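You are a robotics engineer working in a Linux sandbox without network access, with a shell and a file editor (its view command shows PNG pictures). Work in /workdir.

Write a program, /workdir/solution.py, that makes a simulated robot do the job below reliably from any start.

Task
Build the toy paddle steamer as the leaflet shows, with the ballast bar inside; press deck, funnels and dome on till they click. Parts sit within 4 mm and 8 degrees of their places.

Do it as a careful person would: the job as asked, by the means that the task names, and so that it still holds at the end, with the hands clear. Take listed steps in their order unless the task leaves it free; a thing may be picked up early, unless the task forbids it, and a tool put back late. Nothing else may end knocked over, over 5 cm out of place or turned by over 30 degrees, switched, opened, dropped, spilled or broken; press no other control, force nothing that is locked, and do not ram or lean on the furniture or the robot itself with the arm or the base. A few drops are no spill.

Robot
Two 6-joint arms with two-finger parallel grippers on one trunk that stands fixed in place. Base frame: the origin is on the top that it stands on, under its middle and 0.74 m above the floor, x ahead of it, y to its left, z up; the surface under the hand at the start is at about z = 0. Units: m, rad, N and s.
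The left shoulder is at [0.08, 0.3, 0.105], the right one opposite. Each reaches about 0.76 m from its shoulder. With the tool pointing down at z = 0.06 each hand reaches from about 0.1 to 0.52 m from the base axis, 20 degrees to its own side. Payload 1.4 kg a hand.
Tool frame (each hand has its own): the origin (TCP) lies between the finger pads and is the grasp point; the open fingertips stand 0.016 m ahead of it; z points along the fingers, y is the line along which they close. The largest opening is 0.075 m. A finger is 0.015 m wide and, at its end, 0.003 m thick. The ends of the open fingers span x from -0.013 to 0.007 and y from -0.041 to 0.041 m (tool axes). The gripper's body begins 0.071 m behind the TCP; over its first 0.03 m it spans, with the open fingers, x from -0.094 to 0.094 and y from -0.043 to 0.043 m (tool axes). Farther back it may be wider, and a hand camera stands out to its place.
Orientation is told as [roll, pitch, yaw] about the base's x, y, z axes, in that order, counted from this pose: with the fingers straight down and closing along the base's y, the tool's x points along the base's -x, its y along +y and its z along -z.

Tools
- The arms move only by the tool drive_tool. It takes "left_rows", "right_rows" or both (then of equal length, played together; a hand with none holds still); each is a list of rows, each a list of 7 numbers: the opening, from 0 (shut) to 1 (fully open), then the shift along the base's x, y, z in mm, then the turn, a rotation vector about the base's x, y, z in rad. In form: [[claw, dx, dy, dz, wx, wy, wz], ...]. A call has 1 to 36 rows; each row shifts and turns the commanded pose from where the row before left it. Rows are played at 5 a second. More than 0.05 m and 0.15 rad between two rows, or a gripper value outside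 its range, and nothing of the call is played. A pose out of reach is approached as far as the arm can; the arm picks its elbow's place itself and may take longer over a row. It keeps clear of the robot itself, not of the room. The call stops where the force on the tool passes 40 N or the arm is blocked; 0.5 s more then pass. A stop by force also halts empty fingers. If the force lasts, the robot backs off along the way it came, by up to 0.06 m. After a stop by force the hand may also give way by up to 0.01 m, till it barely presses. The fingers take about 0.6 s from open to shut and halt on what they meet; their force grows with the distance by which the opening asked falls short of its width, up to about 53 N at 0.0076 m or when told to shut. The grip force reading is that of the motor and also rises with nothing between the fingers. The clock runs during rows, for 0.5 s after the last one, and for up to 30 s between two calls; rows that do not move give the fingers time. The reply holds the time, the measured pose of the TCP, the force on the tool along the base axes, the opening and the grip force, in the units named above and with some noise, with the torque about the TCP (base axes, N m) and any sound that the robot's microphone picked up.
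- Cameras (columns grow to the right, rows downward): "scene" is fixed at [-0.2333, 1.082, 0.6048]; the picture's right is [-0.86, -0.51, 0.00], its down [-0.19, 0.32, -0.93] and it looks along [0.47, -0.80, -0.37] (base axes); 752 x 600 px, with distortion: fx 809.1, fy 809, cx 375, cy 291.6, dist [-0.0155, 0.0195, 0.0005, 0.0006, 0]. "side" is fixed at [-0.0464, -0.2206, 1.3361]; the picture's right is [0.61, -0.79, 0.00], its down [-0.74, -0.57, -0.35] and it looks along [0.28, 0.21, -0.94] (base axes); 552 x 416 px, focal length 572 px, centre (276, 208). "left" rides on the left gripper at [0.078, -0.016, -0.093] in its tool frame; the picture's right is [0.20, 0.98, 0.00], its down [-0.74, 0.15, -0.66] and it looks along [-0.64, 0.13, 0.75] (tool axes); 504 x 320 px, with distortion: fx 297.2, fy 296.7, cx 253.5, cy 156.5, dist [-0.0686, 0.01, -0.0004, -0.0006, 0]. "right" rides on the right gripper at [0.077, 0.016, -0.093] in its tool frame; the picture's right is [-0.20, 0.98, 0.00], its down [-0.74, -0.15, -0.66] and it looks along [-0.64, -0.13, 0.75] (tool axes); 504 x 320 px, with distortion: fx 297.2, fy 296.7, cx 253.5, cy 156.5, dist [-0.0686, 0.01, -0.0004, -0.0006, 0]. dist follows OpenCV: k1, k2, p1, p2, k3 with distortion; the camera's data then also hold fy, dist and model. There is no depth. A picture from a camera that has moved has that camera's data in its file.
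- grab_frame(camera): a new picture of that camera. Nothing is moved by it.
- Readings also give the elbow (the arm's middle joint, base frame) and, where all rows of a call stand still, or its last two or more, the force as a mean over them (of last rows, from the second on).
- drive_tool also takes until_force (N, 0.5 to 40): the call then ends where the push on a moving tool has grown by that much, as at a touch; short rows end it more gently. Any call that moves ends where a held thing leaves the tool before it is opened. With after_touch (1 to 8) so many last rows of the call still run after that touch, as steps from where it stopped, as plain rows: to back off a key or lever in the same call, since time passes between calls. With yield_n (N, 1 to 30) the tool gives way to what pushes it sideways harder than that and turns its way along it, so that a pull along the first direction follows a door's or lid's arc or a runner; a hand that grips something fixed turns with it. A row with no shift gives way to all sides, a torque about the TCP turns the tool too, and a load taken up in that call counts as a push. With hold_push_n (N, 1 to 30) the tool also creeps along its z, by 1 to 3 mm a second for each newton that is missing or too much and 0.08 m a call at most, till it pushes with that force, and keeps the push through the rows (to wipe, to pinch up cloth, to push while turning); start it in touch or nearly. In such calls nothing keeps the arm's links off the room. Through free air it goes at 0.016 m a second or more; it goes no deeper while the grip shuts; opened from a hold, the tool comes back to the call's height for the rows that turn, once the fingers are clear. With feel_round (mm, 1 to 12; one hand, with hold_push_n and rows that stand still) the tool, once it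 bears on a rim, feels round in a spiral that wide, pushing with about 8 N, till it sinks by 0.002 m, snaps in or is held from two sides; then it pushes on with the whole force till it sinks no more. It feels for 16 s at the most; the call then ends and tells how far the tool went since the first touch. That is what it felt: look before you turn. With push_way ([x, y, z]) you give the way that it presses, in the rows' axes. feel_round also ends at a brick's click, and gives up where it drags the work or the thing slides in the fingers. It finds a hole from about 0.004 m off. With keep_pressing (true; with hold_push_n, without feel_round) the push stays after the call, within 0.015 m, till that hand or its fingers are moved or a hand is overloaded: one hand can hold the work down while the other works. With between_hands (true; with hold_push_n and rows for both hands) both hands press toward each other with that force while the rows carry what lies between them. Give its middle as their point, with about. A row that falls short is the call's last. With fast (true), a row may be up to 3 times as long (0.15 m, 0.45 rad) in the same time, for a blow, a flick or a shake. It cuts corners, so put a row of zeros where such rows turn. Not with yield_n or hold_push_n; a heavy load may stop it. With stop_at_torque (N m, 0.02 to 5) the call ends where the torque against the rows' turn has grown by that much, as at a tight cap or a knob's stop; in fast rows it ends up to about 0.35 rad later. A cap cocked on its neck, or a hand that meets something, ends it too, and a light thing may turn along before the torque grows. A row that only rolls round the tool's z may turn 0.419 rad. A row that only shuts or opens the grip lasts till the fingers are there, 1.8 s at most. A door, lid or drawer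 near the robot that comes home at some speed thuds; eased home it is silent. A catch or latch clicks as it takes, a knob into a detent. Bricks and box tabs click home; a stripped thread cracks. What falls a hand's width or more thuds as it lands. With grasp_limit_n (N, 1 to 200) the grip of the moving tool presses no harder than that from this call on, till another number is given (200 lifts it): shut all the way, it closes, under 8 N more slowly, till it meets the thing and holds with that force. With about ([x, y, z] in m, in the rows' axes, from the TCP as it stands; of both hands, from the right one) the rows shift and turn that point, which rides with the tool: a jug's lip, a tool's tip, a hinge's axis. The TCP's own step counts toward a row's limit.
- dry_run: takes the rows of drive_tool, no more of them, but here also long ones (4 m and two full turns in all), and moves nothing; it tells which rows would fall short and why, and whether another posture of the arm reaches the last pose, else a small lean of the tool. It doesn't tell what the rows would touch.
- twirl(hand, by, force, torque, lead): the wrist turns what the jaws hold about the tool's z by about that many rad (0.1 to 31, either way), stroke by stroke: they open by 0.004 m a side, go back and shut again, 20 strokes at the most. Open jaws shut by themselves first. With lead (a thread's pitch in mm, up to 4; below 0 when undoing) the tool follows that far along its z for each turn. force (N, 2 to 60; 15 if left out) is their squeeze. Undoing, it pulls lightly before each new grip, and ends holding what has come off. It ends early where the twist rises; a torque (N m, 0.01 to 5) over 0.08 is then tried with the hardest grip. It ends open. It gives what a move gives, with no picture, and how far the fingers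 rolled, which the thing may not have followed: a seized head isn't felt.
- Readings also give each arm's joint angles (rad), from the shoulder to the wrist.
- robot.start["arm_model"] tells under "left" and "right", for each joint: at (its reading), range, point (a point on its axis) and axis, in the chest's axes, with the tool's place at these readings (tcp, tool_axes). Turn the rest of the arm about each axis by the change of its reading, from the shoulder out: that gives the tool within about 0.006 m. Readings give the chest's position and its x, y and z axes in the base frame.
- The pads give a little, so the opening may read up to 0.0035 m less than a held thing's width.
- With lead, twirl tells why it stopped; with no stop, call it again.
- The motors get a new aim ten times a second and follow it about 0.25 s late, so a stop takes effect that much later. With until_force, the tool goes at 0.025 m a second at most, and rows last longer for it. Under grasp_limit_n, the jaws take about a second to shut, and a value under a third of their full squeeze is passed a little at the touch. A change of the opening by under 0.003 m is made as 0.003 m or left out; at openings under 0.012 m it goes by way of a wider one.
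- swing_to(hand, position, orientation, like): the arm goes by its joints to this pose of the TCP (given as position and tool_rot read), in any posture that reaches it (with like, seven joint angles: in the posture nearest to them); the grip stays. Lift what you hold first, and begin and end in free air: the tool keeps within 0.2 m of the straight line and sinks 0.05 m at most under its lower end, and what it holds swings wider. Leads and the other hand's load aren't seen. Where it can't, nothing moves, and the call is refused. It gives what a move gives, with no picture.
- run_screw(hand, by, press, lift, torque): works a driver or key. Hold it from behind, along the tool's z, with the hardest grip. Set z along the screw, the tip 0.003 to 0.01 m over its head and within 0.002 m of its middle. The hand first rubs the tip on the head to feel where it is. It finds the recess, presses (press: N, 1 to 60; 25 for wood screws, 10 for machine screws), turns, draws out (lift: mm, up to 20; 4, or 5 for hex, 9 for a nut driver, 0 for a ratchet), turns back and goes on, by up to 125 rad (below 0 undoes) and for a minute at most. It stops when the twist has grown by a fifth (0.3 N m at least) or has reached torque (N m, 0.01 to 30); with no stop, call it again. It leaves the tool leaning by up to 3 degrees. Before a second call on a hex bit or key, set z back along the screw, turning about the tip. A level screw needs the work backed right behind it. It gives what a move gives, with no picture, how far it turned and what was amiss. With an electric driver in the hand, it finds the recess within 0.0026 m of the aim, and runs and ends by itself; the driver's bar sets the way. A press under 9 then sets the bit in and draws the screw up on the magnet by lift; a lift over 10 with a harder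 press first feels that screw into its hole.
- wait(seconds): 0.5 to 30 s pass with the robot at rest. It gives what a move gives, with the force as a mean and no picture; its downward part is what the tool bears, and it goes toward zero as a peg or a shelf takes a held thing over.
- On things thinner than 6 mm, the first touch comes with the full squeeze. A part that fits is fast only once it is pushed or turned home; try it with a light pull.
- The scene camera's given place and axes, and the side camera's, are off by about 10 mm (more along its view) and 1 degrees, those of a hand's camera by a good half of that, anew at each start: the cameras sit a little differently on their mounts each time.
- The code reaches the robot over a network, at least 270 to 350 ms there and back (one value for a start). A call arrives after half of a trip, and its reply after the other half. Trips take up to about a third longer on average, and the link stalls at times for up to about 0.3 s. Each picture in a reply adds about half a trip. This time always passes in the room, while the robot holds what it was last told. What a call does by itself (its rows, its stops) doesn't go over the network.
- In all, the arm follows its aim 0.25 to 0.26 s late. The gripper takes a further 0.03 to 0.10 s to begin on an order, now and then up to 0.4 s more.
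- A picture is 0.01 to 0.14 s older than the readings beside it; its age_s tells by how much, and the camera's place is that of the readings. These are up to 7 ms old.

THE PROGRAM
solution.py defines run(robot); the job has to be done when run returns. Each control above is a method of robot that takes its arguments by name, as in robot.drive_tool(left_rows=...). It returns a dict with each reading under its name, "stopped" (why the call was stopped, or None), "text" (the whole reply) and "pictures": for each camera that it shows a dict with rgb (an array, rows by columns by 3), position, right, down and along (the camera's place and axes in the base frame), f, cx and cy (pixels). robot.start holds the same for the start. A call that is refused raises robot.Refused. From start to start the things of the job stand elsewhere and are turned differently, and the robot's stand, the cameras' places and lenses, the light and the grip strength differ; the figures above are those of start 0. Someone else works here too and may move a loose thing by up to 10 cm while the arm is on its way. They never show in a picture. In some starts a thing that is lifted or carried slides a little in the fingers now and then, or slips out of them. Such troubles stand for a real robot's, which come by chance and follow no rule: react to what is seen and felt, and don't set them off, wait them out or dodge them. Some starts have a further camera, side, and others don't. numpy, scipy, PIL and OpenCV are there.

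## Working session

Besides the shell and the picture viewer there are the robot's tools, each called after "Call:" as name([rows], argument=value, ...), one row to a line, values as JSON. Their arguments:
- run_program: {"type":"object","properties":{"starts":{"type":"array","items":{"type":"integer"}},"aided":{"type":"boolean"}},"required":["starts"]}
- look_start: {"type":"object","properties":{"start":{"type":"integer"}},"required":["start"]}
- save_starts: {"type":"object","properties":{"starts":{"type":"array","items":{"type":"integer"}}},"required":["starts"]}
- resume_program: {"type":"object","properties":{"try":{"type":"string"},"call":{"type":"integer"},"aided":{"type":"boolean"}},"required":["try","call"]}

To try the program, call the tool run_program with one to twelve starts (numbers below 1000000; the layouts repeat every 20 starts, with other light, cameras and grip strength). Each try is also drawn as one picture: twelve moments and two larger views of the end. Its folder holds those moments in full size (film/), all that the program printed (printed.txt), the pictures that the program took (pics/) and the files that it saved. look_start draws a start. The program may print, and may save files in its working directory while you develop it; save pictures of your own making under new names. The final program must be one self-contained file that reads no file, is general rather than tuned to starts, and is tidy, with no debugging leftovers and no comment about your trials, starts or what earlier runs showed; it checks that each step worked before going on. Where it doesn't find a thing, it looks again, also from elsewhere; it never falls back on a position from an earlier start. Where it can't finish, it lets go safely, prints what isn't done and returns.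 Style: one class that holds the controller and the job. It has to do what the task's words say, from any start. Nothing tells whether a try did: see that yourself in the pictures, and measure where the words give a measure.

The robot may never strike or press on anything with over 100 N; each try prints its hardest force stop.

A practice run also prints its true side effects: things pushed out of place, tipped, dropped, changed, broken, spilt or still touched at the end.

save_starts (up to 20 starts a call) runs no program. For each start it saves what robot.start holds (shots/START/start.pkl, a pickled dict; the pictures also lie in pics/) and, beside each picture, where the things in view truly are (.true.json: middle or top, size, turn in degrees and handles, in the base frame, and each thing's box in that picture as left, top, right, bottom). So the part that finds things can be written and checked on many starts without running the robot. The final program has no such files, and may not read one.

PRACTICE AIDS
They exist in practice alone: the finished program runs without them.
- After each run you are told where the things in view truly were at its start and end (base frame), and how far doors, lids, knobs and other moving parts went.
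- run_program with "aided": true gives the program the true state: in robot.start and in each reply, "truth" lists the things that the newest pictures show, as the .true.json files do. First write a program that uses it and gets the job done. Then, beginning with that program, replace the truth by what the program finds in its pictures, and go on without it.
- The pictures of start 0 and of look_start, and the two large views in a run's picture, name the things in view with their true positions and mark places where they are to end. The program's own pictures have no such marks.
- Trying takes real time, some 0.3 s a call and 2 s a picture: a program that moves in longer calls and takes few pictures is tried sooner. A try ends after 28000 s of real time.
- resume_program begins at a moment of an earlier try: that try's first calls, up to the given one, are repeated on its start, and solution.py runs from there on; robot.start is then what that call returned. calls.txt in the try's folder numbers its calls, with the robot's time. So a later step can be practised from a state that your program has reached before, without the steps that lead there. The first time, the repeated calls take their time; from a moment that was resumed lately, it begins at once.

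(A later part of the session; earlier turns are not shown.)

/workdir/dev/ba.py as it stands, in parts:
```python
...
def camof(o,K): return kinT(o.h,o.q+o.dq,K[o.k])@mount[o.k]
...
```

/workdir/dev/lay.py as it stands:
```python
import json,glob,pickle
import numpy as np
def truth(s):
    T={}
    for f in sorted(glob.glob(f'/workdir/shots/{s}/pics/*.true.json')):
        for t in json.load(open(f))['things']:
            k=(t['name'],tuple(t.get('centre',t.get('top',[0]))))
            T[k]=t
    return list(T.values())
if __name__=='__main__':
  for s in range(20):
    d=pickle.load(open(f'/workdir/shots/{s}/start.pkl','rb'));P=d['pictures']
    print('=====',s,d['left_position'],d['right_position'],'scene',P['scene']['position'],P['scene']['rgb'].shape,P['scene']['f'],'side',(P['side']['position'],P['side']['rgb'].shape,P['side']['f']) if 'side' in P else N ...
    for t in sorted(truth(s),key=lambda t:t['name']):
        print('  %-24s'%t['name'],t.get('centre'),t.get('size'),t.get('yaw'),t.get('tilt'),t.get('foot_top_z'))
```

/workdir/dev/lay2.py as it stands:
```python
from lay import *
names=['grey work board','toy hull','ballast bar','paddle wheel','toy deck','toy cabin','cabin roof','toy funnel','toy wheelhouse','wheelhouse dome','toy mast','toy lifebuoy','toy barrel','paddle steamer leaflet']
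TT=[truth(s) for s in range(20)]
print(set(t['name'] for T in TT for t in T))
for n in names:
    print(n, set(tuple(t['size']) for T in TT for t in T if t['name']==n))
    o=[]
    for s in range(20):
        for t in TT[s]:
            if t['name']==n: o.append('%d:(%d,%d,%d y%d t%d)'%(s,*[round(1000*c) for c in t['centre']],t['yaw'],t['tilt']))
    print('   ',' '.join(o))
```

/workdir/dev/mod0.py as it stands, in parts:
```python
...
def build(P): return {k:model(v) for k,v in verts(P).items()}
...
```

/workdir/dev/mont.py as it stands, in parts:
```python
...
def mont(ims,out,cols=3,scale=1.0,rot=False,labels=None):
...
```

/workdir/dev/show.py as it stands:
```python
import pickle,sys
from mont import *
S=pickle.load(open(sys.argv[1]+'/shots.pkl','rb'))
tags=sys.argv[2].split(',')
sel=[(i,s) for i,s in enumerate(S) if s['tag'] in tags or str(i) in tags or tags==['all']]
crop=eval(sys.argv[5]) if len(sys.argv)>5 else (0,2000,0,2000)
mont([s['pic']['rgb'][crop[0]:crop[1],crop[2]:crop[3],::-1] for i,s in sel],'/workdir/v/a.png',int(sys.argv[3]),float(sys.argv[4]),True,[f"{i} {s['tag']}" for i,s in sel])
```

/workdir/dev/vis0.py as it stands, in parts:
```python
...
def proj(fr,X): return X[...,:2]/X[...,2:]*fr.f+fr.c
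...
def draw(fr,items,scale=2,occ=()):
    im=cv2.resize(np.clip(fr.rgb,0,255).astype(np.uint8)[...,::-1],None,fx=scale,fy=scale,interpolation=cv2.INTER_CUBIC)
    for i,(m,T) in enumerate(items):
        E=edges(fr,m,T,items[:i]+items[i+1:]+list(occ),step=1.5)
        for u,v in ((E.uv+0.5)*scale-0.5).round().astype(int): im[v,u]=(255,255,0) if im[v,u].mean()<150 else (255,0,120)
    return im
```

View /workdir/start0/pics/000_scene.png

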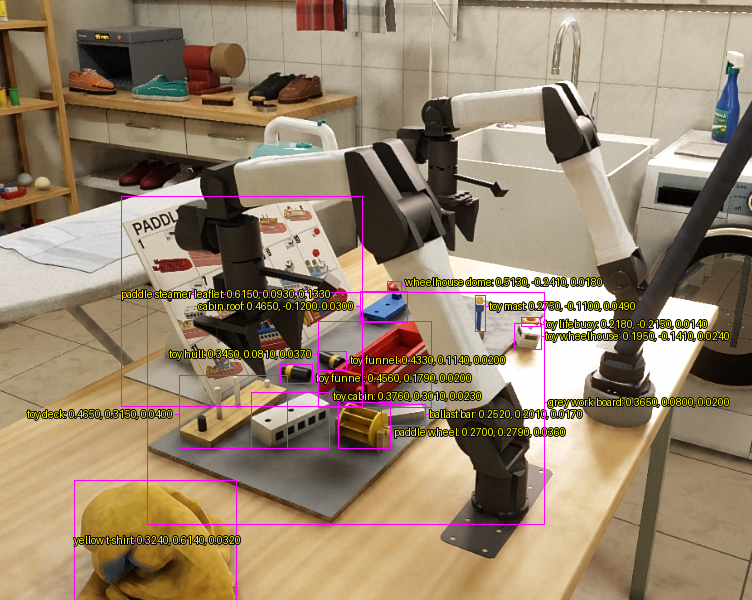

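```bash
cd /workdir; cat dev/boot.py dev/mont.py; python3 dev/lay2.py | head -60; ls runs/004_start0 runs/002_start0 runs/002_start0/pics; python3 -c "
import pickle
S=pickle.load(open('runs/004_start0/shots.pkl','rb'))
print([(i,s['cam'][0],s['tag']) for i,s in enumerate(S)])"
```

```text
from fing1 import *
import lay
FP,mount=pickle.load(open('fing.pkl','rb'))
def colours(fr):
    hsv=cv2.cvtColor(cv2.GaussianBlur(np.clip(fr.rgb,0,255)/255,(0,0),0.7),cv2.COLOR_RGB2HSV);h,s,v=np.moveaxis(hsv,2,0)
    up=lambda x,a,b:np.clip((x-a)/(b-a),0,1);hue=lambda c,w:up(-abs((h-c+180)%360-180),-w-3,-w+3)
    P=np.zeros((len(MATS),*h.shape),np.float32)
    P[1]=hue(0,14)*up(s,.35,.55)*up(v,.1,.2);P[2]=hue(48,10)*up(s,.62,.75)*up(v,.15,.3);P[3]=hue(212,20)*up(s,.3,.5)*up(v,.1,.2);P[4]=hue(120,35)*up(s,.3,.5)*up(v,.1,.2)
    P[5]=hue(24,9)*up(s,.62,.75)*up(v,.3,.5);P[6]=up(-s,-.3,-.2)*up(v,.6,.75);P[7]=P[10]=up(-v,-.35,-.2);P[8]=hue(39,10)*up(s,.25,.35)*up(-s,-.75,-.62)
    return P
def shift(fr,Tc,objs,occ,R=50):
    P=colours(fr);items=[(m,inv(Tc)@T) for m,T in objs];pts=[]
    uu,vv=np.meshgrid(np.arange(0,504,4),np.arange(0,320,4));uv=np.c_[uu.ravel(),vv.ravel()];_,mat,_,_=cast(items,rays(fr,uv))
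    _,mf,_,_=cast(occ,rays(fr,uv));free=(mf==0).reshape(uu.shape);mat=mat.reshape(uu.shape);sc=0
    for k in range(1,8):
        A=((P[k,::4,::4]-0.3)*free).astype(np.float32);sc=sc+cv2.matchTemplate(np.pad(A,R//4),(mat==k).astype(np.float32),cv2.TM_CCORR)
    dv,du=(np.array(np.unravel_index(sc.argmax(),sc.shape))-R//4)*4
    return Tc@expT(np.array([-du/297*0.2,-dv/297*0.2,0,0,0,0]))
def kinT(h,q,x): return fk(h,q+x[:6])@expT(x[6:12])
if __name__=='__main__':
    from scipy.optimize import least_squares
    M=build(P0);S=pickle.load(open('../runs/004_start0/shots.pkl','rb'))
    objs=[(M[NAMES[t['name']]],truepose(M,t)) for t in lay.truth(0) if t['name'] in NAMES and t['tilt']<12 and t['name']!='toy barrel']
    out=[]
    for i,s in enumerate(S):
        h=s['cam'];fr=frame(s['pic']);occ=[(model(fm(FP,0.0749)),inv(mount[0,h]))];Tt=pose_of(s['st'],h)
        Tc=shift(fr,Tt@mount[0,h],objs,occ);Tc,sc,H=fitcam(fr,Tc,objs,occ,sched=((10,4),(8,3),(6,2.5),(4,1.5),(3,1)))
        out.append(NS(h=h,fr=fr,q=ik(h,Tt),Tc=Tc,sc=sc,H=H,occ=occ))
    for rnd in range(2):
      for h in SIDE:
        O=[o for o in out if o.h==h and o.sc>0.55];Ls=[np.linalg.cholesky(np.linalg.inv(np.linalg.inv(o.H+np.eye(6))*4+np.diag([.002**2]*3+[.01**2]*3))).T for o in O]
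        r=least_squares(lambda x:np.concatenate([L@logT(inv(o.Tc)@kinT(h,o.q,x)@mount[0,h]) for o,L in zip(O,Ls)]+[x/np.r_[[.05]*6,[.002]*3,[.005]*3]]),np.zeros(12),loss='cauchy')
        print(h,len(O),r.x*1000,np.median(abs(r.fun)))
        for o in out:
            if o.h==h:o.Tk=kinT(h,o.q,r.x)@mount[0,h];o.Tc,o.sc,o.H=fitcam(o.fr,o.Tk,objs,o.occ,sched=((10,4),(8,3),(6,2.5),(4,1.5),(3,1)),prior=(0.003,0.015))
    print([round(float(o.sc),2) for o in out]);pickle.dump(out,open('boot.pkl','wb'))
    mont([draw(out[i].fr,[(m,inv(out[i].Tc)@T) for m,T in objs],occ=out[i].occ) for i in (1,16,33,46)],'../v/a.png',2,1,True)
import cv2,numpy as np,sys
def mont(ims,out,cols=3,scale=1.0,rot=False,labels=None):
    L=[]
    for k,im in enumerate(ims):
        lab=labels[k] if labels else None
        if isinstance(im,str):
            lab=lab or im.split('/')[-1]; im=cv2.imread(im)
        if rot: im=im[::-1,::-1]
        im=np.ascontiguousarray(im)
        if scale!=1: im=cv2.resize(im,None,fx=scale,fy=scale,interpolation=cv2.INTER_CUBIC if scale>1 else cv2.INTER_AREA)
        if lab:
            cv2.putText(im,lab,(3,14),0,0.5,(0,0,0),3);cv2.putText(im,lab,(3,14),0,0.5,(0,255,255),1)
        L.append(im)
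    H=max(i.shape[0] for i in L);W=max(i.shape[1] for i in L)
    rows=(len(L)+cols-1)//cols
    M=np.zeros((rows*H,cols*W,3),np.uint8)
    for k,im in enumerate(L): M[k//cols*H:k//cols*H+im.shape[0],k%cols*W:k%cols*W+im.shape[1]]=im
    cv2.imwrite(out,M)
if __name__=='__main__':
    mont(sys.argv[5:],sys.argv[1],int(sys.argv[2]),float(sys.argv[3]),int(sys.argv[4]))
{'toy barrel', 'toy funnel', 'toy hull', 'toy lifebuoy', 'paddle steamer leaflet', 'paddle wheel', 'toy wheelhouse', 'ballast bar', 'toy deck', 'brown work board', 'cabin roof', 'toy cabin', 'grey work board', 'yellow t-shirt', 'toy mast', 'wheelhouse dome'}
grey work board {(0.72, 0.3, 0.04)}
    0:(365,80,20 y-90 t0) 1:(315,130,20 y-90 t0) 2:(315,30,20 y-90 t0) 3:(315,-20,20 y-90 t0) 4:(315,80,20 y-90 t0) 5:(365,-70,20 y-90 t0) 6:(315,-20,20 y-90 t0) 7:(365,30,20 y-90 t0) 9:(365,30,20 y-90 t0) 10:(365,130,20 y-90 t0) 11:(315,-70,20 y-90 t0) 12:(315,30,20 y-90 t0) 13:(365,80,20 y-90 t0) 14:(365,30,20 y-90 t0) 15:(365,-70,20 y-90 t0) 16:(365,130,20 y-90 t0) 17:(315,-20,20 y-90 t0) 18:(365,30,20 y-90 t0) 19:(315,-20,20 y-90 t0)
toy hull {(0.289, 0.076, 0.056)}
    0:(345,81,37 y-90 t0) 1:(295,131,37 y-90 t0) 2:(295,31,37 y-90 t0) 3:(295,-19,37 y-90 t0) 4:(295,81,37 y-90 t0) 5:(345,-69,37 y-90 t0) 6:(295,-19,37 y-90 t0) 7:(345,31,37 y-90 t0) 8:(295,-19,37 y-90 t0) 9:(345,31,37 y-90 t0) 10:(345,131,37 y-90 t0) 11:(295,-69,37 y-90 t0) 12:(295,31,37 y-90 t0) 13:(345,81,37 y-90 t0) 14:(345,31,37 y-90 t0) 15:(345,-69,37 y-90 t0) 16:(345,131,37 y-90 t0) 17:(295,-19,37 y-90 t0) 18:(345,31,37 y-90 t0) 19:(295,-19,37 y-90 t0)
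ballast bar {(0.06, 0.02, 0.016)}
    0:(252,201,17 y-133 t0) 1:(411,377,17 y155 t0) 2:(179,142,17 y-93 t0) 3:(312,344,16 y25 t23) 4:(206,197,17 y-105 t0) 5:(282,226,17 y-25 t0) 6:(423,180,17 y98 t0) 7:(195,387,10 y99 t90) 8:(216,323,17 y-69 t0) 9:(232,130,17 y19 t0) 10:(236,444,17 y-80 t0) 11:(268,213,17 y-96 t0) 12:(235,349,17 y-70 t0) 13:(263,354,17 y-90 t0) 14:(208,307,15 y71 t22) 15:(201,202,14 y-17 t12) 16:(304,427,17 y84 t0) 17:(159,69,16 y142 t15) 18:(220,323,17 y-111 t0) 19:(200,84,17 y-160 t0)
paddle wheel {(0.048, 0.08, 0.048)}
    0:(270,279,36 y-90 t11) 1:(220,329,36 y-90 t11) 2:(220,229,36 y-90 t11) 3:(220,179,36 y-90 t11) 4:(220,279,36 y-90 t11) 5:(270,129,36 y-90 t11) 6:(220,179,36 y-90 t11) 7:(270,229,36 y-90 t11) 8:(220,179,36 y-90 t11) 9:(270,229,36 y-90 t11) 10:(270,329,36 y-90 t11) 11:(220,129,36 y-90 t11) 12:(220,229,36 y-90 t11) 13:(270,279,36 y-90 t11) 14:(270,229,36 y-90 t11) 15:(270,129,36 y-90 t11) 16:(270,329,36 y-90 t11) 17:(220,179,36 y-90 t11) 18:(270,229,36 y-90 t11) 19:(220,179,36 y-90 t11)
toy deck {(0.172, 0.058, 0.061)}
    0:(465,315,40 y-90 t0) 1:(454,451,40 y175 t0) 2:(395,239,40 y96 t0) 3:(415,215,40 y-90 t0) 4:(415,315,40 y-90 t0) 5:(427,205,40 y-14 t0) 6:(332,279,40 y112 t0) 7:(201,96,38 y-46 t6) 8:(434,312,40 y-98 t0) 9:(438,258,40 y81 t0) 10:(480,434,40 y-166 t0) 11:(422,244,40 y105 t0) 12:(474,333,39 y-41 t6) 13:(514,403,40 y8 t0) 14:(446,206,40 y-100 t0) 15:(465,165,40 y-90 t0) 16:(511,413,40 y6 t0) 17:(415,215,40 y-90 t0) 18:(511,338,40 y-144 t0) 19:(388,275,40 y92 t0)
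toy cabin {(0.104, 0.046, 0.028)}
    0:(376,301,23 y-105 t0) 1:(189,443,23 y118 t0) 2:(295,363,23 y83 t0) 3:(315,250,23 y-90 t0) 4:(275,382,23 y85 t0) 5:(225,-6,23 y-73 t0) 6:(148,295,20 y99 t11) 7:(474,260,23 y99 t0) 8:(324,224,23 y107 t0) 9:(311,341,23 y51 t0) 10:(339,444,23 y89 t0) 11:(158,19,22 y-120 t10) 12:(315,300,23 y-90 t0) 13:(280,437,23 y177 t0) 14:(364,347,23 y1 t0) 15:(330,269,23 y-32 t0) 16:(365,400,23 y-90 t0) 17:(289,314,23 y-117 t0) 18:(234,95,23 y31 t0) 19:(292,320,23 y69 t0)
cabin roof {(0.11, 0.052, 0.021)}
    0:(465,-120,30 y-90 t0) 1:(415,-70,30 y-90 t0) 2:(415,-170,30 y-90 t0) 3:(415,-220,30 y-90 t0) 4:(415,-120,30 y-90 t0) 5:(465,-270,30 y-90 t0) 6:(415,-220,30 y-90 t0) 7:(465,-170,30 y-90 t0) 8:(415,-220,30 y-90 t0) 9:(465,-170,30 y-90 t0) 10:(465,-70,30 y-90 t0) 11:(415,-270,30 y-90 t0) 12:(415,-170,30 y-90 t0) 13:(465,-120,30 y-90 t0) 14:(465,-170,30 y-90 t0) 15:(465,-270,30 y-90 t0) 16:(465,-70,30 y-90 t0) 17:(415,-220,30 y-90 t0) 18:(465,-170,30 y-90 t0) 19:(415,-220,30 y-90 t0)
toy funnel {(0.022, 0.022, 0.044)}
    0:(456,179,20 y143 t90) 0:(433,114,20 y11 t90) 1:(397,26,20 y37 t90) 1:(437,145,20 y-95 t90) 2:(409,-31,20 y7 t90) 2:(282,-144,20 y-175 t90) 3:(359,9,20 y88 t90) 3:(403,22,20 y-28 t90) 4:(371,-208,20 y-144 t90) 4:(387,-30,20 y-161 t90) 5:(447,-185,20 y-99 t90) 5:(392,-271,20 y-178 t90) 6:(369,73,20 y53 t90) 6:(364,-104,20 y-97 t90) 7:(464,-20,20 y169 t90) 7:(334,-264,20 y-63 t90) 8:(425,-34,20 y-172 t90) 8:(416,-116,20 y-23 t90) 9:(555,-227,11 y103 t90) 9:(454,-18,20 y-133 t90) 10:(323,-67,20 y135 t90) 10:(479,21,20 y148 t90) 11:(370,-140,20 y121 t90) 11:(383,-97,20 y153 t90) 12:(387,51,20 y-40 t90) 12:(282,-243,20 y55 t90) 13:(424,31,20 y156 t90) 13:(451,139,20 y157 t90) 14:(498,-262,20 y105 t90) 14:(384,-161,20 y75 t90) 15:(477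,-149,20 y141 t90) 15:(339,-250,20 y-166 t90) 16:(385,-102,20 y160 t90) 16:(415,33,20 y-49 t90) 17:(495,-275,11 y-165 t90) 17:(276,-294,20 y-151 t90) 18:(471,-13,20 y-143 t90) 18:(487,-267,20 y129 t90) 19:(368,74,20 y164 t90) 19:(371,-118,20 y99 t90)
toy wheelhouse {(0.032, 0.032, 0.038)}
    0:(195,-141,24 y127 t14) 1:(284,-193,28 y83 t0) 2:(181,-259,28 y-105 t0) 3:(166,-291,28 y31 t0) 4:(197,-247,28 y178 t0) 5:(414,-409,28 y-169 t0) 6:(434,-403,23 y-104 t17) 7:(195,-179,23 y-169 t19) 8:(349,-361,28 y158 t0) 9:(533,-330,24 y38 t14) 10:(320,-177,28 y-138 t0) 11:(461,-452,19 y-163 t0) 12:(274,-306,28 y-87 t0) 13:(202,-256,25 y28 t18) 14:(349,-324,28 y-73 t0) 15:(531,-416,24 y-121 t16) 16:(200,-67,24 y-54 t16) 17:(270,-361,28 y-146 t0) 18:(230,-195,28 y-74 t0) 19:(479,-391,23 y56 t19)
wheelhouse dome {(0.038, 0.038, 0.018)}
    0:(513,-241,18 y46 t0) 1:(461,-237,16 y97 t23) 2:(256,-277,18 y149 t0) 3:(471,-330,16 y110 t25) 4:(474,-262,15 y51 t22) 5:(349,-403,18 y-122 t0) 6:(322,-376,18 y167 t0) 7:(503,-298,18 y5 t0) 8:(426,-386,16 y-156 t26) 9:(285,-281,18 y-32 t0) 10:(461,-241,15 y70 t19) 11:(236,-408,18 y-26 t0) 12:(166,-297,18 y75 t0) 13:(521,-224,16 y-81 t26) 14:(411,-272,18 y-166 t0) 15:(280,-445,14 y-52 t17) 16:(371,-189,18 y-35 t0) 17:(415,-330,18 y-90 t0) 18:(304,-277,18 y-177 t0) 19:(411,-372,18 y-98 t0)
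toy mast {(0.016, 0.016, 0.08)}
    0:(275,-110,49 y-90 t0) 1:(225,-60,49 y-90 t0) 2:(225,-160,49 y-90 t0) 3:(225,-210,49 y-90 t0) 4:(225,-110,49 y-90 t0) 5:(275,-260,49 y-90 t0) 6:(225,-210,49 y-90 t0) 7:(275,-160,49 y-90 t0) 8:(225,-210,49 y-90 t0) 9:(275,-160,49 y-90 t0) 10:(275,-60,49 y-90 t0) 11:(225,-260,49 y-90 t0) 12:(225,-160,49 y-90 t0) 14:(275,-160,49 y-90 t0) 15:(275,-260,49 y-90 t0) 16:(275,-60,49 y-90 t0) 17:(225,-210,49 y-90 t0) 18:(275,-160,49 y-90 t0) 19:(225,-210,49 y-90 t0)
toy lifebuoy {(0.033, 0.033, 0.01)}
    0:(218,-215,14 y-42 t0) 1:(152,-229,10 y20 t19) 2:(339,-333,13 y-91 t31) 3:(249,-385,12 y143 t28) 4:(258,-295,10 y-159 t17) 5:(256,-405,14 y149 t0) 7:(379,-338,11 y-13 t24) 8:(212,-375,14 y59 t0) 9:(207,-339,10 y18 t20) 10:(211,-241,10 y-94 t20) 11:(150,-416,10 y22 t17) 12:(150,-223,10 y148 t17) 13:(321,-289,11 y172 t21) 14:(212,-210,13 y122 t33) 15:(371,-437,11 y-166 t25) 16:(212,-131,13 y-74 t32) 17:(172,-353,14 y-128 t0) 18:(412,-271,14 y-166 t0) 19:(176,-386,12 y-121 t26)
toy barrel {(0.021, 0.021, 0.026)}
    0:(424,-235,22 y51 t0) 1:(342,-203,22 y156 t0) 2:(450,-307,22 y-155 t0) 3:(162,-409,10 y173 t90) 4:(151,-232,13 y31 t0) 5:(293,-347,22 y74 t0) 6:(176,66,22 y-75 t0) 7:(292,-299,22 y124 t0) 8:(258,-262,22 y-54 t0) 9:(232,-226,22 y-141 t0) 10:(204,-172,13 y-84 t0) 11:(394,-443,13 y153 t0) 12:(232,-31,22 y-92 t0) 13:(462,-313,10 y-174 t90) 14:(242,-278,22 y-147 t0) 15:(200,-334,13 y82 t0) 16:(252,-187,22 y-88 t0) 17:(373,-377,22 y-20 t0) 18:(441,-364,10 y4 t90) 19:(217,-299,22 y-123 t0)
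paddle steamer leaflet {(0.42, 0.193, 0.265)}
    0:(615,93,133 y-90 t0) 1:(573,107,133 y-90 t0) 2:(565,30,133 y-90 t0) 4:(569,191,133 y-91 t0) 5:(615,-70,133 y-90 t0) 6:(565,-20,133 y-90 t0) 7:(624,-35,133 y-90 t0) 8:(570,-39,133 y-90 t0) 9:(615,30,133 y-90 t0) 10:(619,109,133 y-91 t0) 11:(565,-70,133 y-90 t0) 12:(565,30,133 y-90 t0) 13:(621,70,133 y-91 t0) 14:(625,103,133 y-90 t0) 15:(615,-70,133 y-90 t0) 16:(626,127,133 y-90 t0) 18:(615,30,133 y-90 t0)
runs/002_start0:
calls.txt
film
film.png
log.pkl
pics
printed.txt
solution.py

runs/002_start0/pics:
000_left.json
000_left.png
000_right.json
000_right.png
000_scene.json
000_scene.png
000_side.json
000_side.png
003_left.json
003_left.png
006_left.json
006_left.png
008_left.json
008_left.png
010_left.json
010_left.png
013_left.json
013_left.png
015_left.json
015_left.png
017_left.json
017_left.png
020_left.json
020_left.png
022_left.json
022_left.png
024_left.json
024_left.png
027_left.json
027_left.png
029_left.json
029_left.png
031_left.json
031_left.png

runs/004_start0:
calls.txt
film
film.png
log.pkl
pics
printed.txt
shots.pkl
solution.py
[(0, 'l', 'wheel'), (1, 'l', 'wheel'), (2, 'l', 'wheel'), (3, 'l', 'wheel'), (4, 'l', 'wheel'), (5, 'l', 'ballast'), (6, 'l', 'ballast'), (7, 'l', 'ballast'), (8, 'l', 'ballast'), (9, 'l', 'ballast'), (10, 'l', 'cabin'), (11, 'l', 'cabin'), (12, 'l', 'cabin'), (13, 'l', 'cabin'), (14, 'l', 'cabin'), (15, 'l', 'deck'), (16, 'l', 'deck'), (17, 'l', 'deck'), (18, 'l', 'deck'), (19, 'l', 'deck'), (20, 'l', 'funnel'), (21, 'l', 'funnel'), (22, 'l', 'funnel'), (23, 'l', 'funnel'), (24, 'l', 'funnel'), (25, 'l', 'stern'), (26, 'l', 'stern'), (27, 'l', 'stern'), (28, 'l', 'stern'), (29, 'l', 'stern'), (30, 'l', 'mid'), (31, 'l', 'mid'), (32, 'l', 'mid'), (33, 'l', 'mid'), (34, 'l', 'mid'),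 (35, 'l', 'hull'), (36, 'l', 'hull'), (37, 'l', 'hull'), (38, 'l', 'hull'), (39, 'l', 'hull'), (40, 'r', 'bow'), (41, 'r', 'bow'), (42, 'r', 'bow'), (43, 'r', 'bow'), (44, 'r', 'bow'), (45, 'r', 'mast'), (46, 'r', 'mast'), (47, 'r', 'mast'), (48, 'r', 'mast'), (49, 'r', 'mast'), (50, 'r', 'roof'), (51, 'r', 'roof'), (52, 'r', 'roof'), (53, 'r', 'roof'), (54, 'r', 'roof'), (55, 'r', 'dome'), (56, 'r', 'dome'), (57, 'r', 'dome'), (58, 'r', 'dome'), (59, 'r', 'dome'), (60, 'r', 'barrel'), (61, 'r', 'barrel'), (62, 'r', 'barrel'), (63, 'r', 'barrel'), (64, 'r', 'barrel'), (65, 'r', 'buoy'), (66, 'r', 'buoy'), (67, 'r', 'buoy'), (68, 'r', 'buoy'), (69, 'r', 'buoy'), (70, 'r', 'house'), (71, 'r', 'house'), (72, 'r', 'house'), (73, 'r', 'house'), (74, 'r', 'house')]
```

```bash
cd /workdir; python3 dev/mont.py v/a.png 3 1 1 runs/002_start0/pics/0{06,08,10,13,15,17,20,22,24}_left.png; python3 dev/show.py runs/004_start0 2,7,12,17,27,32,42,47,52 3 1; cp v/a.png v/b.png;python3 dev/mont.py v/a.png 3 1 1 runs/002_start0/pics/0{06,08,10,13,15,17,20,22,24}_left.png
```

```text
(no output)
```

View /workdir/v/a.png

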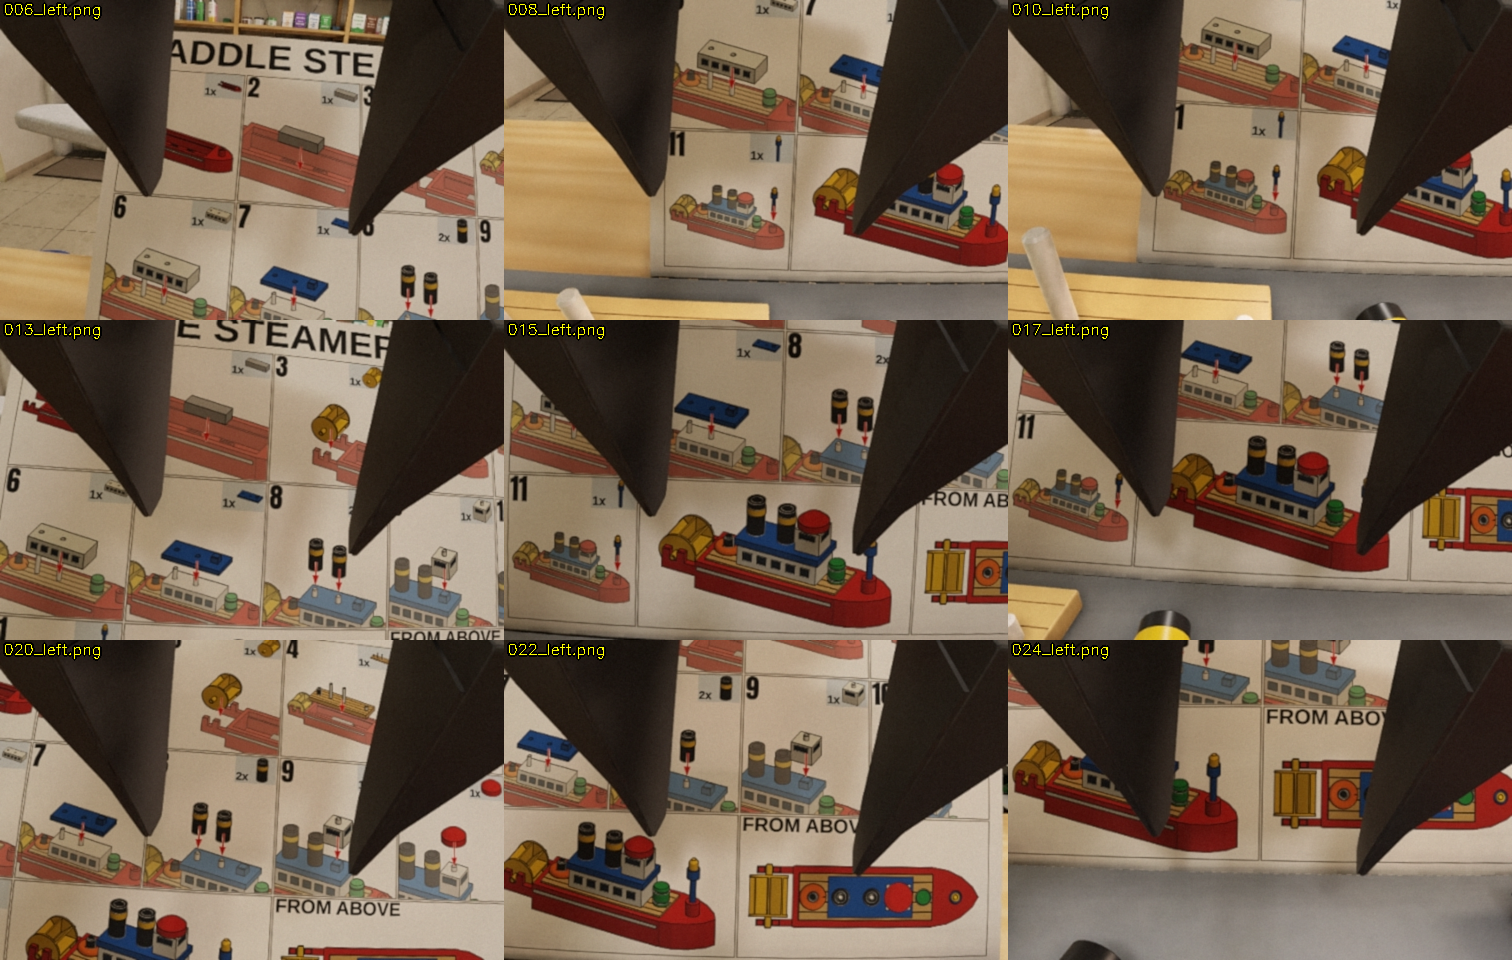

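View /workdir/v/b.png

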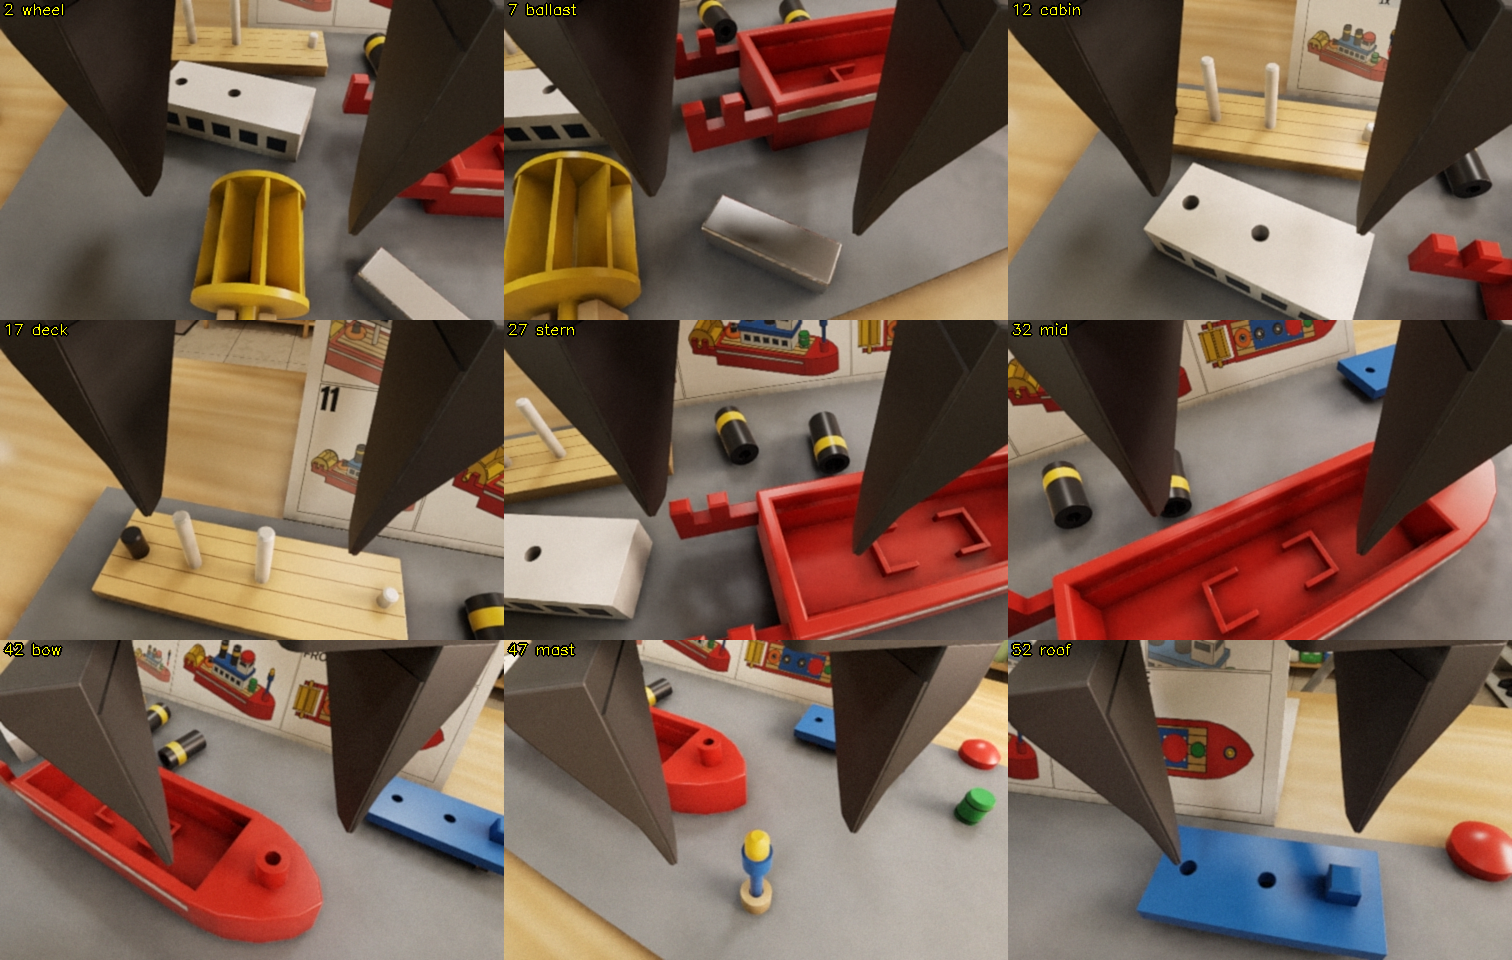

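```bash
cd /workdir/dev; cat > baview.py <<'E'
from ba import *
P,out,objs,K=pickle.load(open('ba.pkl','rb'));M=build({**P0,**P})
ims=[]
for a in sys.argv[1].split(','):
    i,n=a.split(':');i=int(i);o=out[i];Tc=camof(o,K)
    items=[(M[ob.name],inv(Tc)@ob.T) for ob in objs if i in ob.pics]
    sc=int(sys.argv[2]);im=draw(o.fr,items,sc,o.occ)
    if '@' in n:n,x=n.split('@');x=np.array([float(x)/1000,0,0.02])
    else:x=M[n].V.mean(0)
    ob=min([ob for ob in objs if ob.name==n and i in ob.pics],key=lambda ob:np.linalg.norm(proj(o.fr,tp(inv(Tc)@ob.T,x[None]))[0]-[252,100]));u,v=(proj(o.fr,tp(inv(Tc)@ob.T,x[None]))[0]*sc).astype(int)
    W,H=int(sys.argv[3]),int(sys.argv[4]);u=np.clip(u-W//2,0,im.shape[1]-W);v=np.clip(v-H//2,0,im.shape[0]-H)
    ims.append(im[v:v+H,u:u+W])
mont(ims,'../v/a.png',int(sys.argv[5]),1,True)
E
python3 baview.py 27:hull@-100,32:hull@0,42:hull@100,29:hull@-50 3 760 500 2
python3 -c "
from ba import *
P,out,objs,K=pickle.load(open('ba.pkl','rb'))
for i,o in enumerate(out):print(i,round(o.sc,2),o.q,(o.dq*1000).round(0))
"
```

```text
0 0.7 [ 0.34 -0.2   2.18  1.18  1.57 -1.46] [ -6.   3.  11. -15.  -1.  -6.]
1 0.75 [ 0.04 -0.35  2.24  1.01  1.37 -0.74] [ 12.   5.  19. -22.  -4.  11.]
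2 0.72 [ 0.09 -0.01  2.01  1.16  1.57 -0.02] [ 5. -0.  5. -8. -2. 12.]
3 0.73 [ 0.14 -0.36  2.25  1.01  1.77  0.71] [  2.   8.  15. -20.  -4.   8.]
4 0.53 [-0.14 -0.22  2.2   1.19  1.57  1.45] [ 2.  0.  4. -8. -8.  1.]
5 0.4 [ 0.71 -0.17  2.23  1.1   1.57 -1.46] [-9. -2. -1.  7.  0. -0.]
6 0.74 [ 0.43 -0.31  2.3   0.92  1.37 -0.73] [ -4.   6.  18. -19.   1. -10.]
7 0.71 [ 0.47  0.02  2.06  1.08  1.57 -0.01] [-10.   1.   5.  -6.   6.  -5.]
8 0.76 [ 0.52 -0.33  2.31  0.93  1.77  0.71] [-11.   8.  18. -23.   2.  -5.]
9 0.72 [ 0.24 -0.19  2.25  1.1   1.57  1.46] [  5.  10.   5. -11.   3.   2.]
10 0.75 [ 0.13  0.18  1.79  1.19  1.57 -1.56] [10.  0. -4. -1. -4.  4.]
11 0.77 [-0.08  0.    1.93  0.99  1.37 -0.76] [16. -0.  8. -7. -3. 14.]
12 0.81 [-0.    0.34  1.58  1.23  1.57 -0.  ] [  4.   0. -14.   8.  -7.   8.]
13 0.81 [0.08 0.   1.92 0.99 1.78 0.75] [ 3.  1.  6. -5. -4.  8.]
14 0.65 [-0.13  0.17  1.79  1.19  1.57  1.56] [ 13.  -1.  -0.   0. -12.   5.]
15 0.8 [ 0.07  0.54  1.24  1.38  1.57 -1.6 ] [  4.  -3. -16.   8. -10.   3.]
16 0.45 [-0.09  0.36  1.47  1.09  1.37 -0.73] [-2. -2. -5.  4. -2. -2.]
17 0.78 [-0.04  0.66  1.02  1.42  1.57 -0.01] [  6.  -8. -12.   7.  -7.   8.]
18 0.79 [0.01 0.37 1.45 1.1  1.77 0.72] [ 6. -2. -4.  6. -9.  7.]
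19 0.81 [-0.14  0.52  1.25  1.39  1.57  1.6 ] [ 12.  -2. -15.  13. -13.   8.]
20 0.77 [ 0.41  0.58  1.3   1.29  1.57 -1.59] [ -3.  -3. -13.  12.   0.  -2.]
21 0.69 [ 0.26  0.44  1.48  1.01  1.38 -0.72] [  2.   1.  -8.   9.  -9. -11.]
22 0.8 [ 0.29  0.8   0.91  1.44  1.57 -0.01] [ -1. -11.  -9.   2.   1.   3.]
23 0.8 [0.33 0.42 1.49 1.01 1.77 0.71] [-3.  1. -8.  7. -2. -0.]
24 0.76 [0.18 0.55 1.32 1.28 1.57 1.59] [  8.  -2. -17.  13.  -1.   4.]
25 0.74 [ 0.55  0.16  1.79  1.21  1.57 -1.55] [-7. -1. -0.  2.  5. -7.]
26 0.73 [ 0.34  0.02  1.91  0.99  1.37 -0.73] [ 4.  3.  3. -3.  3.  0.]
27 0.71 [ 0.39  0.33  1.58  1.25  1.57 -0.01] [-4. -2. -8.  9.  3. -0.]
28 0.75 [0.44 0.01 1.92 0.98 1.77 0.71] [-5.  2. 10. -5.  3. -1.]
29 0.75 [0.24 0.14 1.81 1.21 1.58 1.54] [ 4. -1. -2.  2. -2.  1.]
30 0.7 [ 0.78  0.34  1.57  1.26  1.57 -1.57] [-8. -2. -2.  5. 13. -8.]
31 0.71 [ 0.61  0.21  1.7   1.01  1.37 -0.73] [-1.  1.  4.  2.  6. -6.]
32 0.71 [ 0.65  0.54  1.28  1.34  1.57 -0.01] [-7. -4. -5.  8. 11. -7.]
33 0.7 [0.69 0.2  1.7  1.01 1.77 0.71] [-12.  -1.   7.   0.   3. -13.]
34 0.69 [0.53 0.32 1.58 1.25 1.58 1.57] [-1.  3. -8.  9.  8. -4.]
35 0.72 [ 0.68  0.26  1.4   1.45  1.57 -1.67] [-3.  0. -4.  7. 10. -2.]
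36 0.75 [ 0.47  0.02  1.63  1.3   1.34 -0.87] [ 0.  3.  7. -1. -2. -2.]
37 0.75 [0.67 0.33 1.29 1.48 1.57 0.01] [-7. -0. -4.  8. 11. -2.]
38 0.78 [0.87 0.06 1.58 1.3  1.8  0.88] [-12.  -4.  14.  -1.   8. -10.]
39 0.72 [0.62 0.31 1.32 1.48 1.58 1.66] [-2. -7.  4.  8.  9. -4.]
40 0.73 [0.69 0.52 1.25 1.4  1.57 1.61] [-0.  2. -2.  3.  3.  4.]
41 0.75 [0.86 0.31 1.49 1.12 1.78 0.77] [-1.  3.  2.  3.  3. -2.]
42 0.73 [0.78 0.61 1.07 1.41 1.57 0.02] [ 4. -1.  1.  2.  3. -6.]
43 0.68 [ 0.71  0.3   1.5   1.12  1.37 -0.74] [ 3.  3.  5. -4.  3.  0.]
44 0.73 [ 0.87  0.49  1.27  1.39  1.57 -1.6 ] [-2.  2.  3.  2. -1.  2.]
45 0.77 [0.59 0.07 1.8  1.28 1.57 1.56] [ 1.  1. -1.  3.  3.  4.]
46 0.79 [ 0.79 -0.09  1.94  1.07  1.77  0.76] [-3.  1.  4.  0.  3. -2.]
47 0.73 [0.72 0.22 1.63 1.31 1.57 0.01] [ 4.  1. -2.  1.  5.  2.]
48 0.74 [ 0.65 -0.1   1.95  1.07  1.37 -0.74] [ 3. -0.  4. -0.  2. -4.]
49 0.67 [ 0.87  0.06  1.81  1.29  1.57 -1.55] [-2.  0.  5. -2.  2.  2.]
50 0.79 [0.3  0.68 1.14 1.34 1.57 1.58] [ 3. -2. -5. -0. -0.  3.]
51 0.78 [0.43 0.59 1.27 1.06 1.77 0.7 ] [ 0.  1. -0.  2. -1. -1.]
52 0.81 [0.41 0.87 0.79 1.39 1.57 0.01] [ 3. -4. -2.  4. -3. -3.]
53 0.73 [ 0.4   0.6   1.25  1.07  1.38 -0.68] [ 4. -1.  0.  2. -0. -1.]
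54 0.78 [ 0.54  0.7   1.1   1.35  1.57 -1.57] [-2. -0. -4.  2. -2.  4.]
55 0.79 [0.01 0.75 1.09 1.32 1.57 1.58] [ 5. -3. -4. -2. -4.  0.]
56 0.8 [0.13 0.67 1.21 1.03 1.76 0.69] [ 1. -1. -1. -1. -3.  1.]
57 0.82 [ 0.12  0.98  0.67  1.4   1.57 -0.01] [ 4. -4. -3. -1. -6.  6.]
58 0.77 [ 0.12  0.7   1.17  1.05  1.38 -0.68] [ 5.  1. -4.  1. -3.  3.]
59 0.74 [ 0.25  0.78  1.02  1.36  1.57 -1.57] [-1. -4. -4.  1. -6.  3.]
60 0.81 [0.04 0.39 1.64 1.13 1.57 1.56] [ 3.  0. -3. -2. -4. -0.]
61 0.74 [0.18 0.31 1.72 0.87 1.76 0.69] [-2. -1. -1.  0. -7. -2.]
62 0.82 [0.17 0.62 1.28 1.26 1.57 0.  ] [ 6. -2. -5. -1. -3.  2.]
63 0.8 [ 0.17  0.33  1.7   0.88  1.38 -0.68] [ 4. -3. -1.  0. -4.  2.]
64 0.74 [ 0.33  0.4   1.6   1.15  1.57 -1.54] [-2. -3. -3.  3. -4.  2.]
65 0.8 [ 0.17 -0.3   2.42  1.04  1.57  1.38] [ 1. -1. -3. -3. -2.  1.]
66 0.83 [ 0.46 -0.41  2.47  0.83  1.75  0.65] [-4.  4. -0. -3. -0. -1.]
67 0.78 [ 0.48 -0.06  2.22  1.    1.57 -0.01] [-5.  0. -3. -1.  3.  1.]
68 0.76 [ 0.49 -0.38  2.44  0.83  1.38 -0.68] [-5. -0.  2. -2.  0. -4.]
69 0.75 [ 0.82 -0.28  2.4   1.05  1.57 -1.37] [-7. -1.  5. -4.  3. -1.]
70 0.74 [ 0.63 -0.22  2.24  1.14  1.57  1.46] [-4. -0.  3. -5.  6. -0.]
71 0.78 [ 0.91 -0.37  2.31  0.96  1.77  0.73] [-7.  2.  6. -3.  4. -5.]
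72 0.77 [ 0.86 -0.02  2.07  1.11  1.57  0.01] [-1.  5. -1.  2.  6. -2.]
73 0.73 [ 0.8  -0.36  2.3   0.96  1.37 -0.73] [-4. -0.  5.  1.  1. -9.]
74 0.77 [ 1.11 -0.2   2.23  1.14  1.57 -1.45] [-7.  3.  6.  1.  4. -2.]
```

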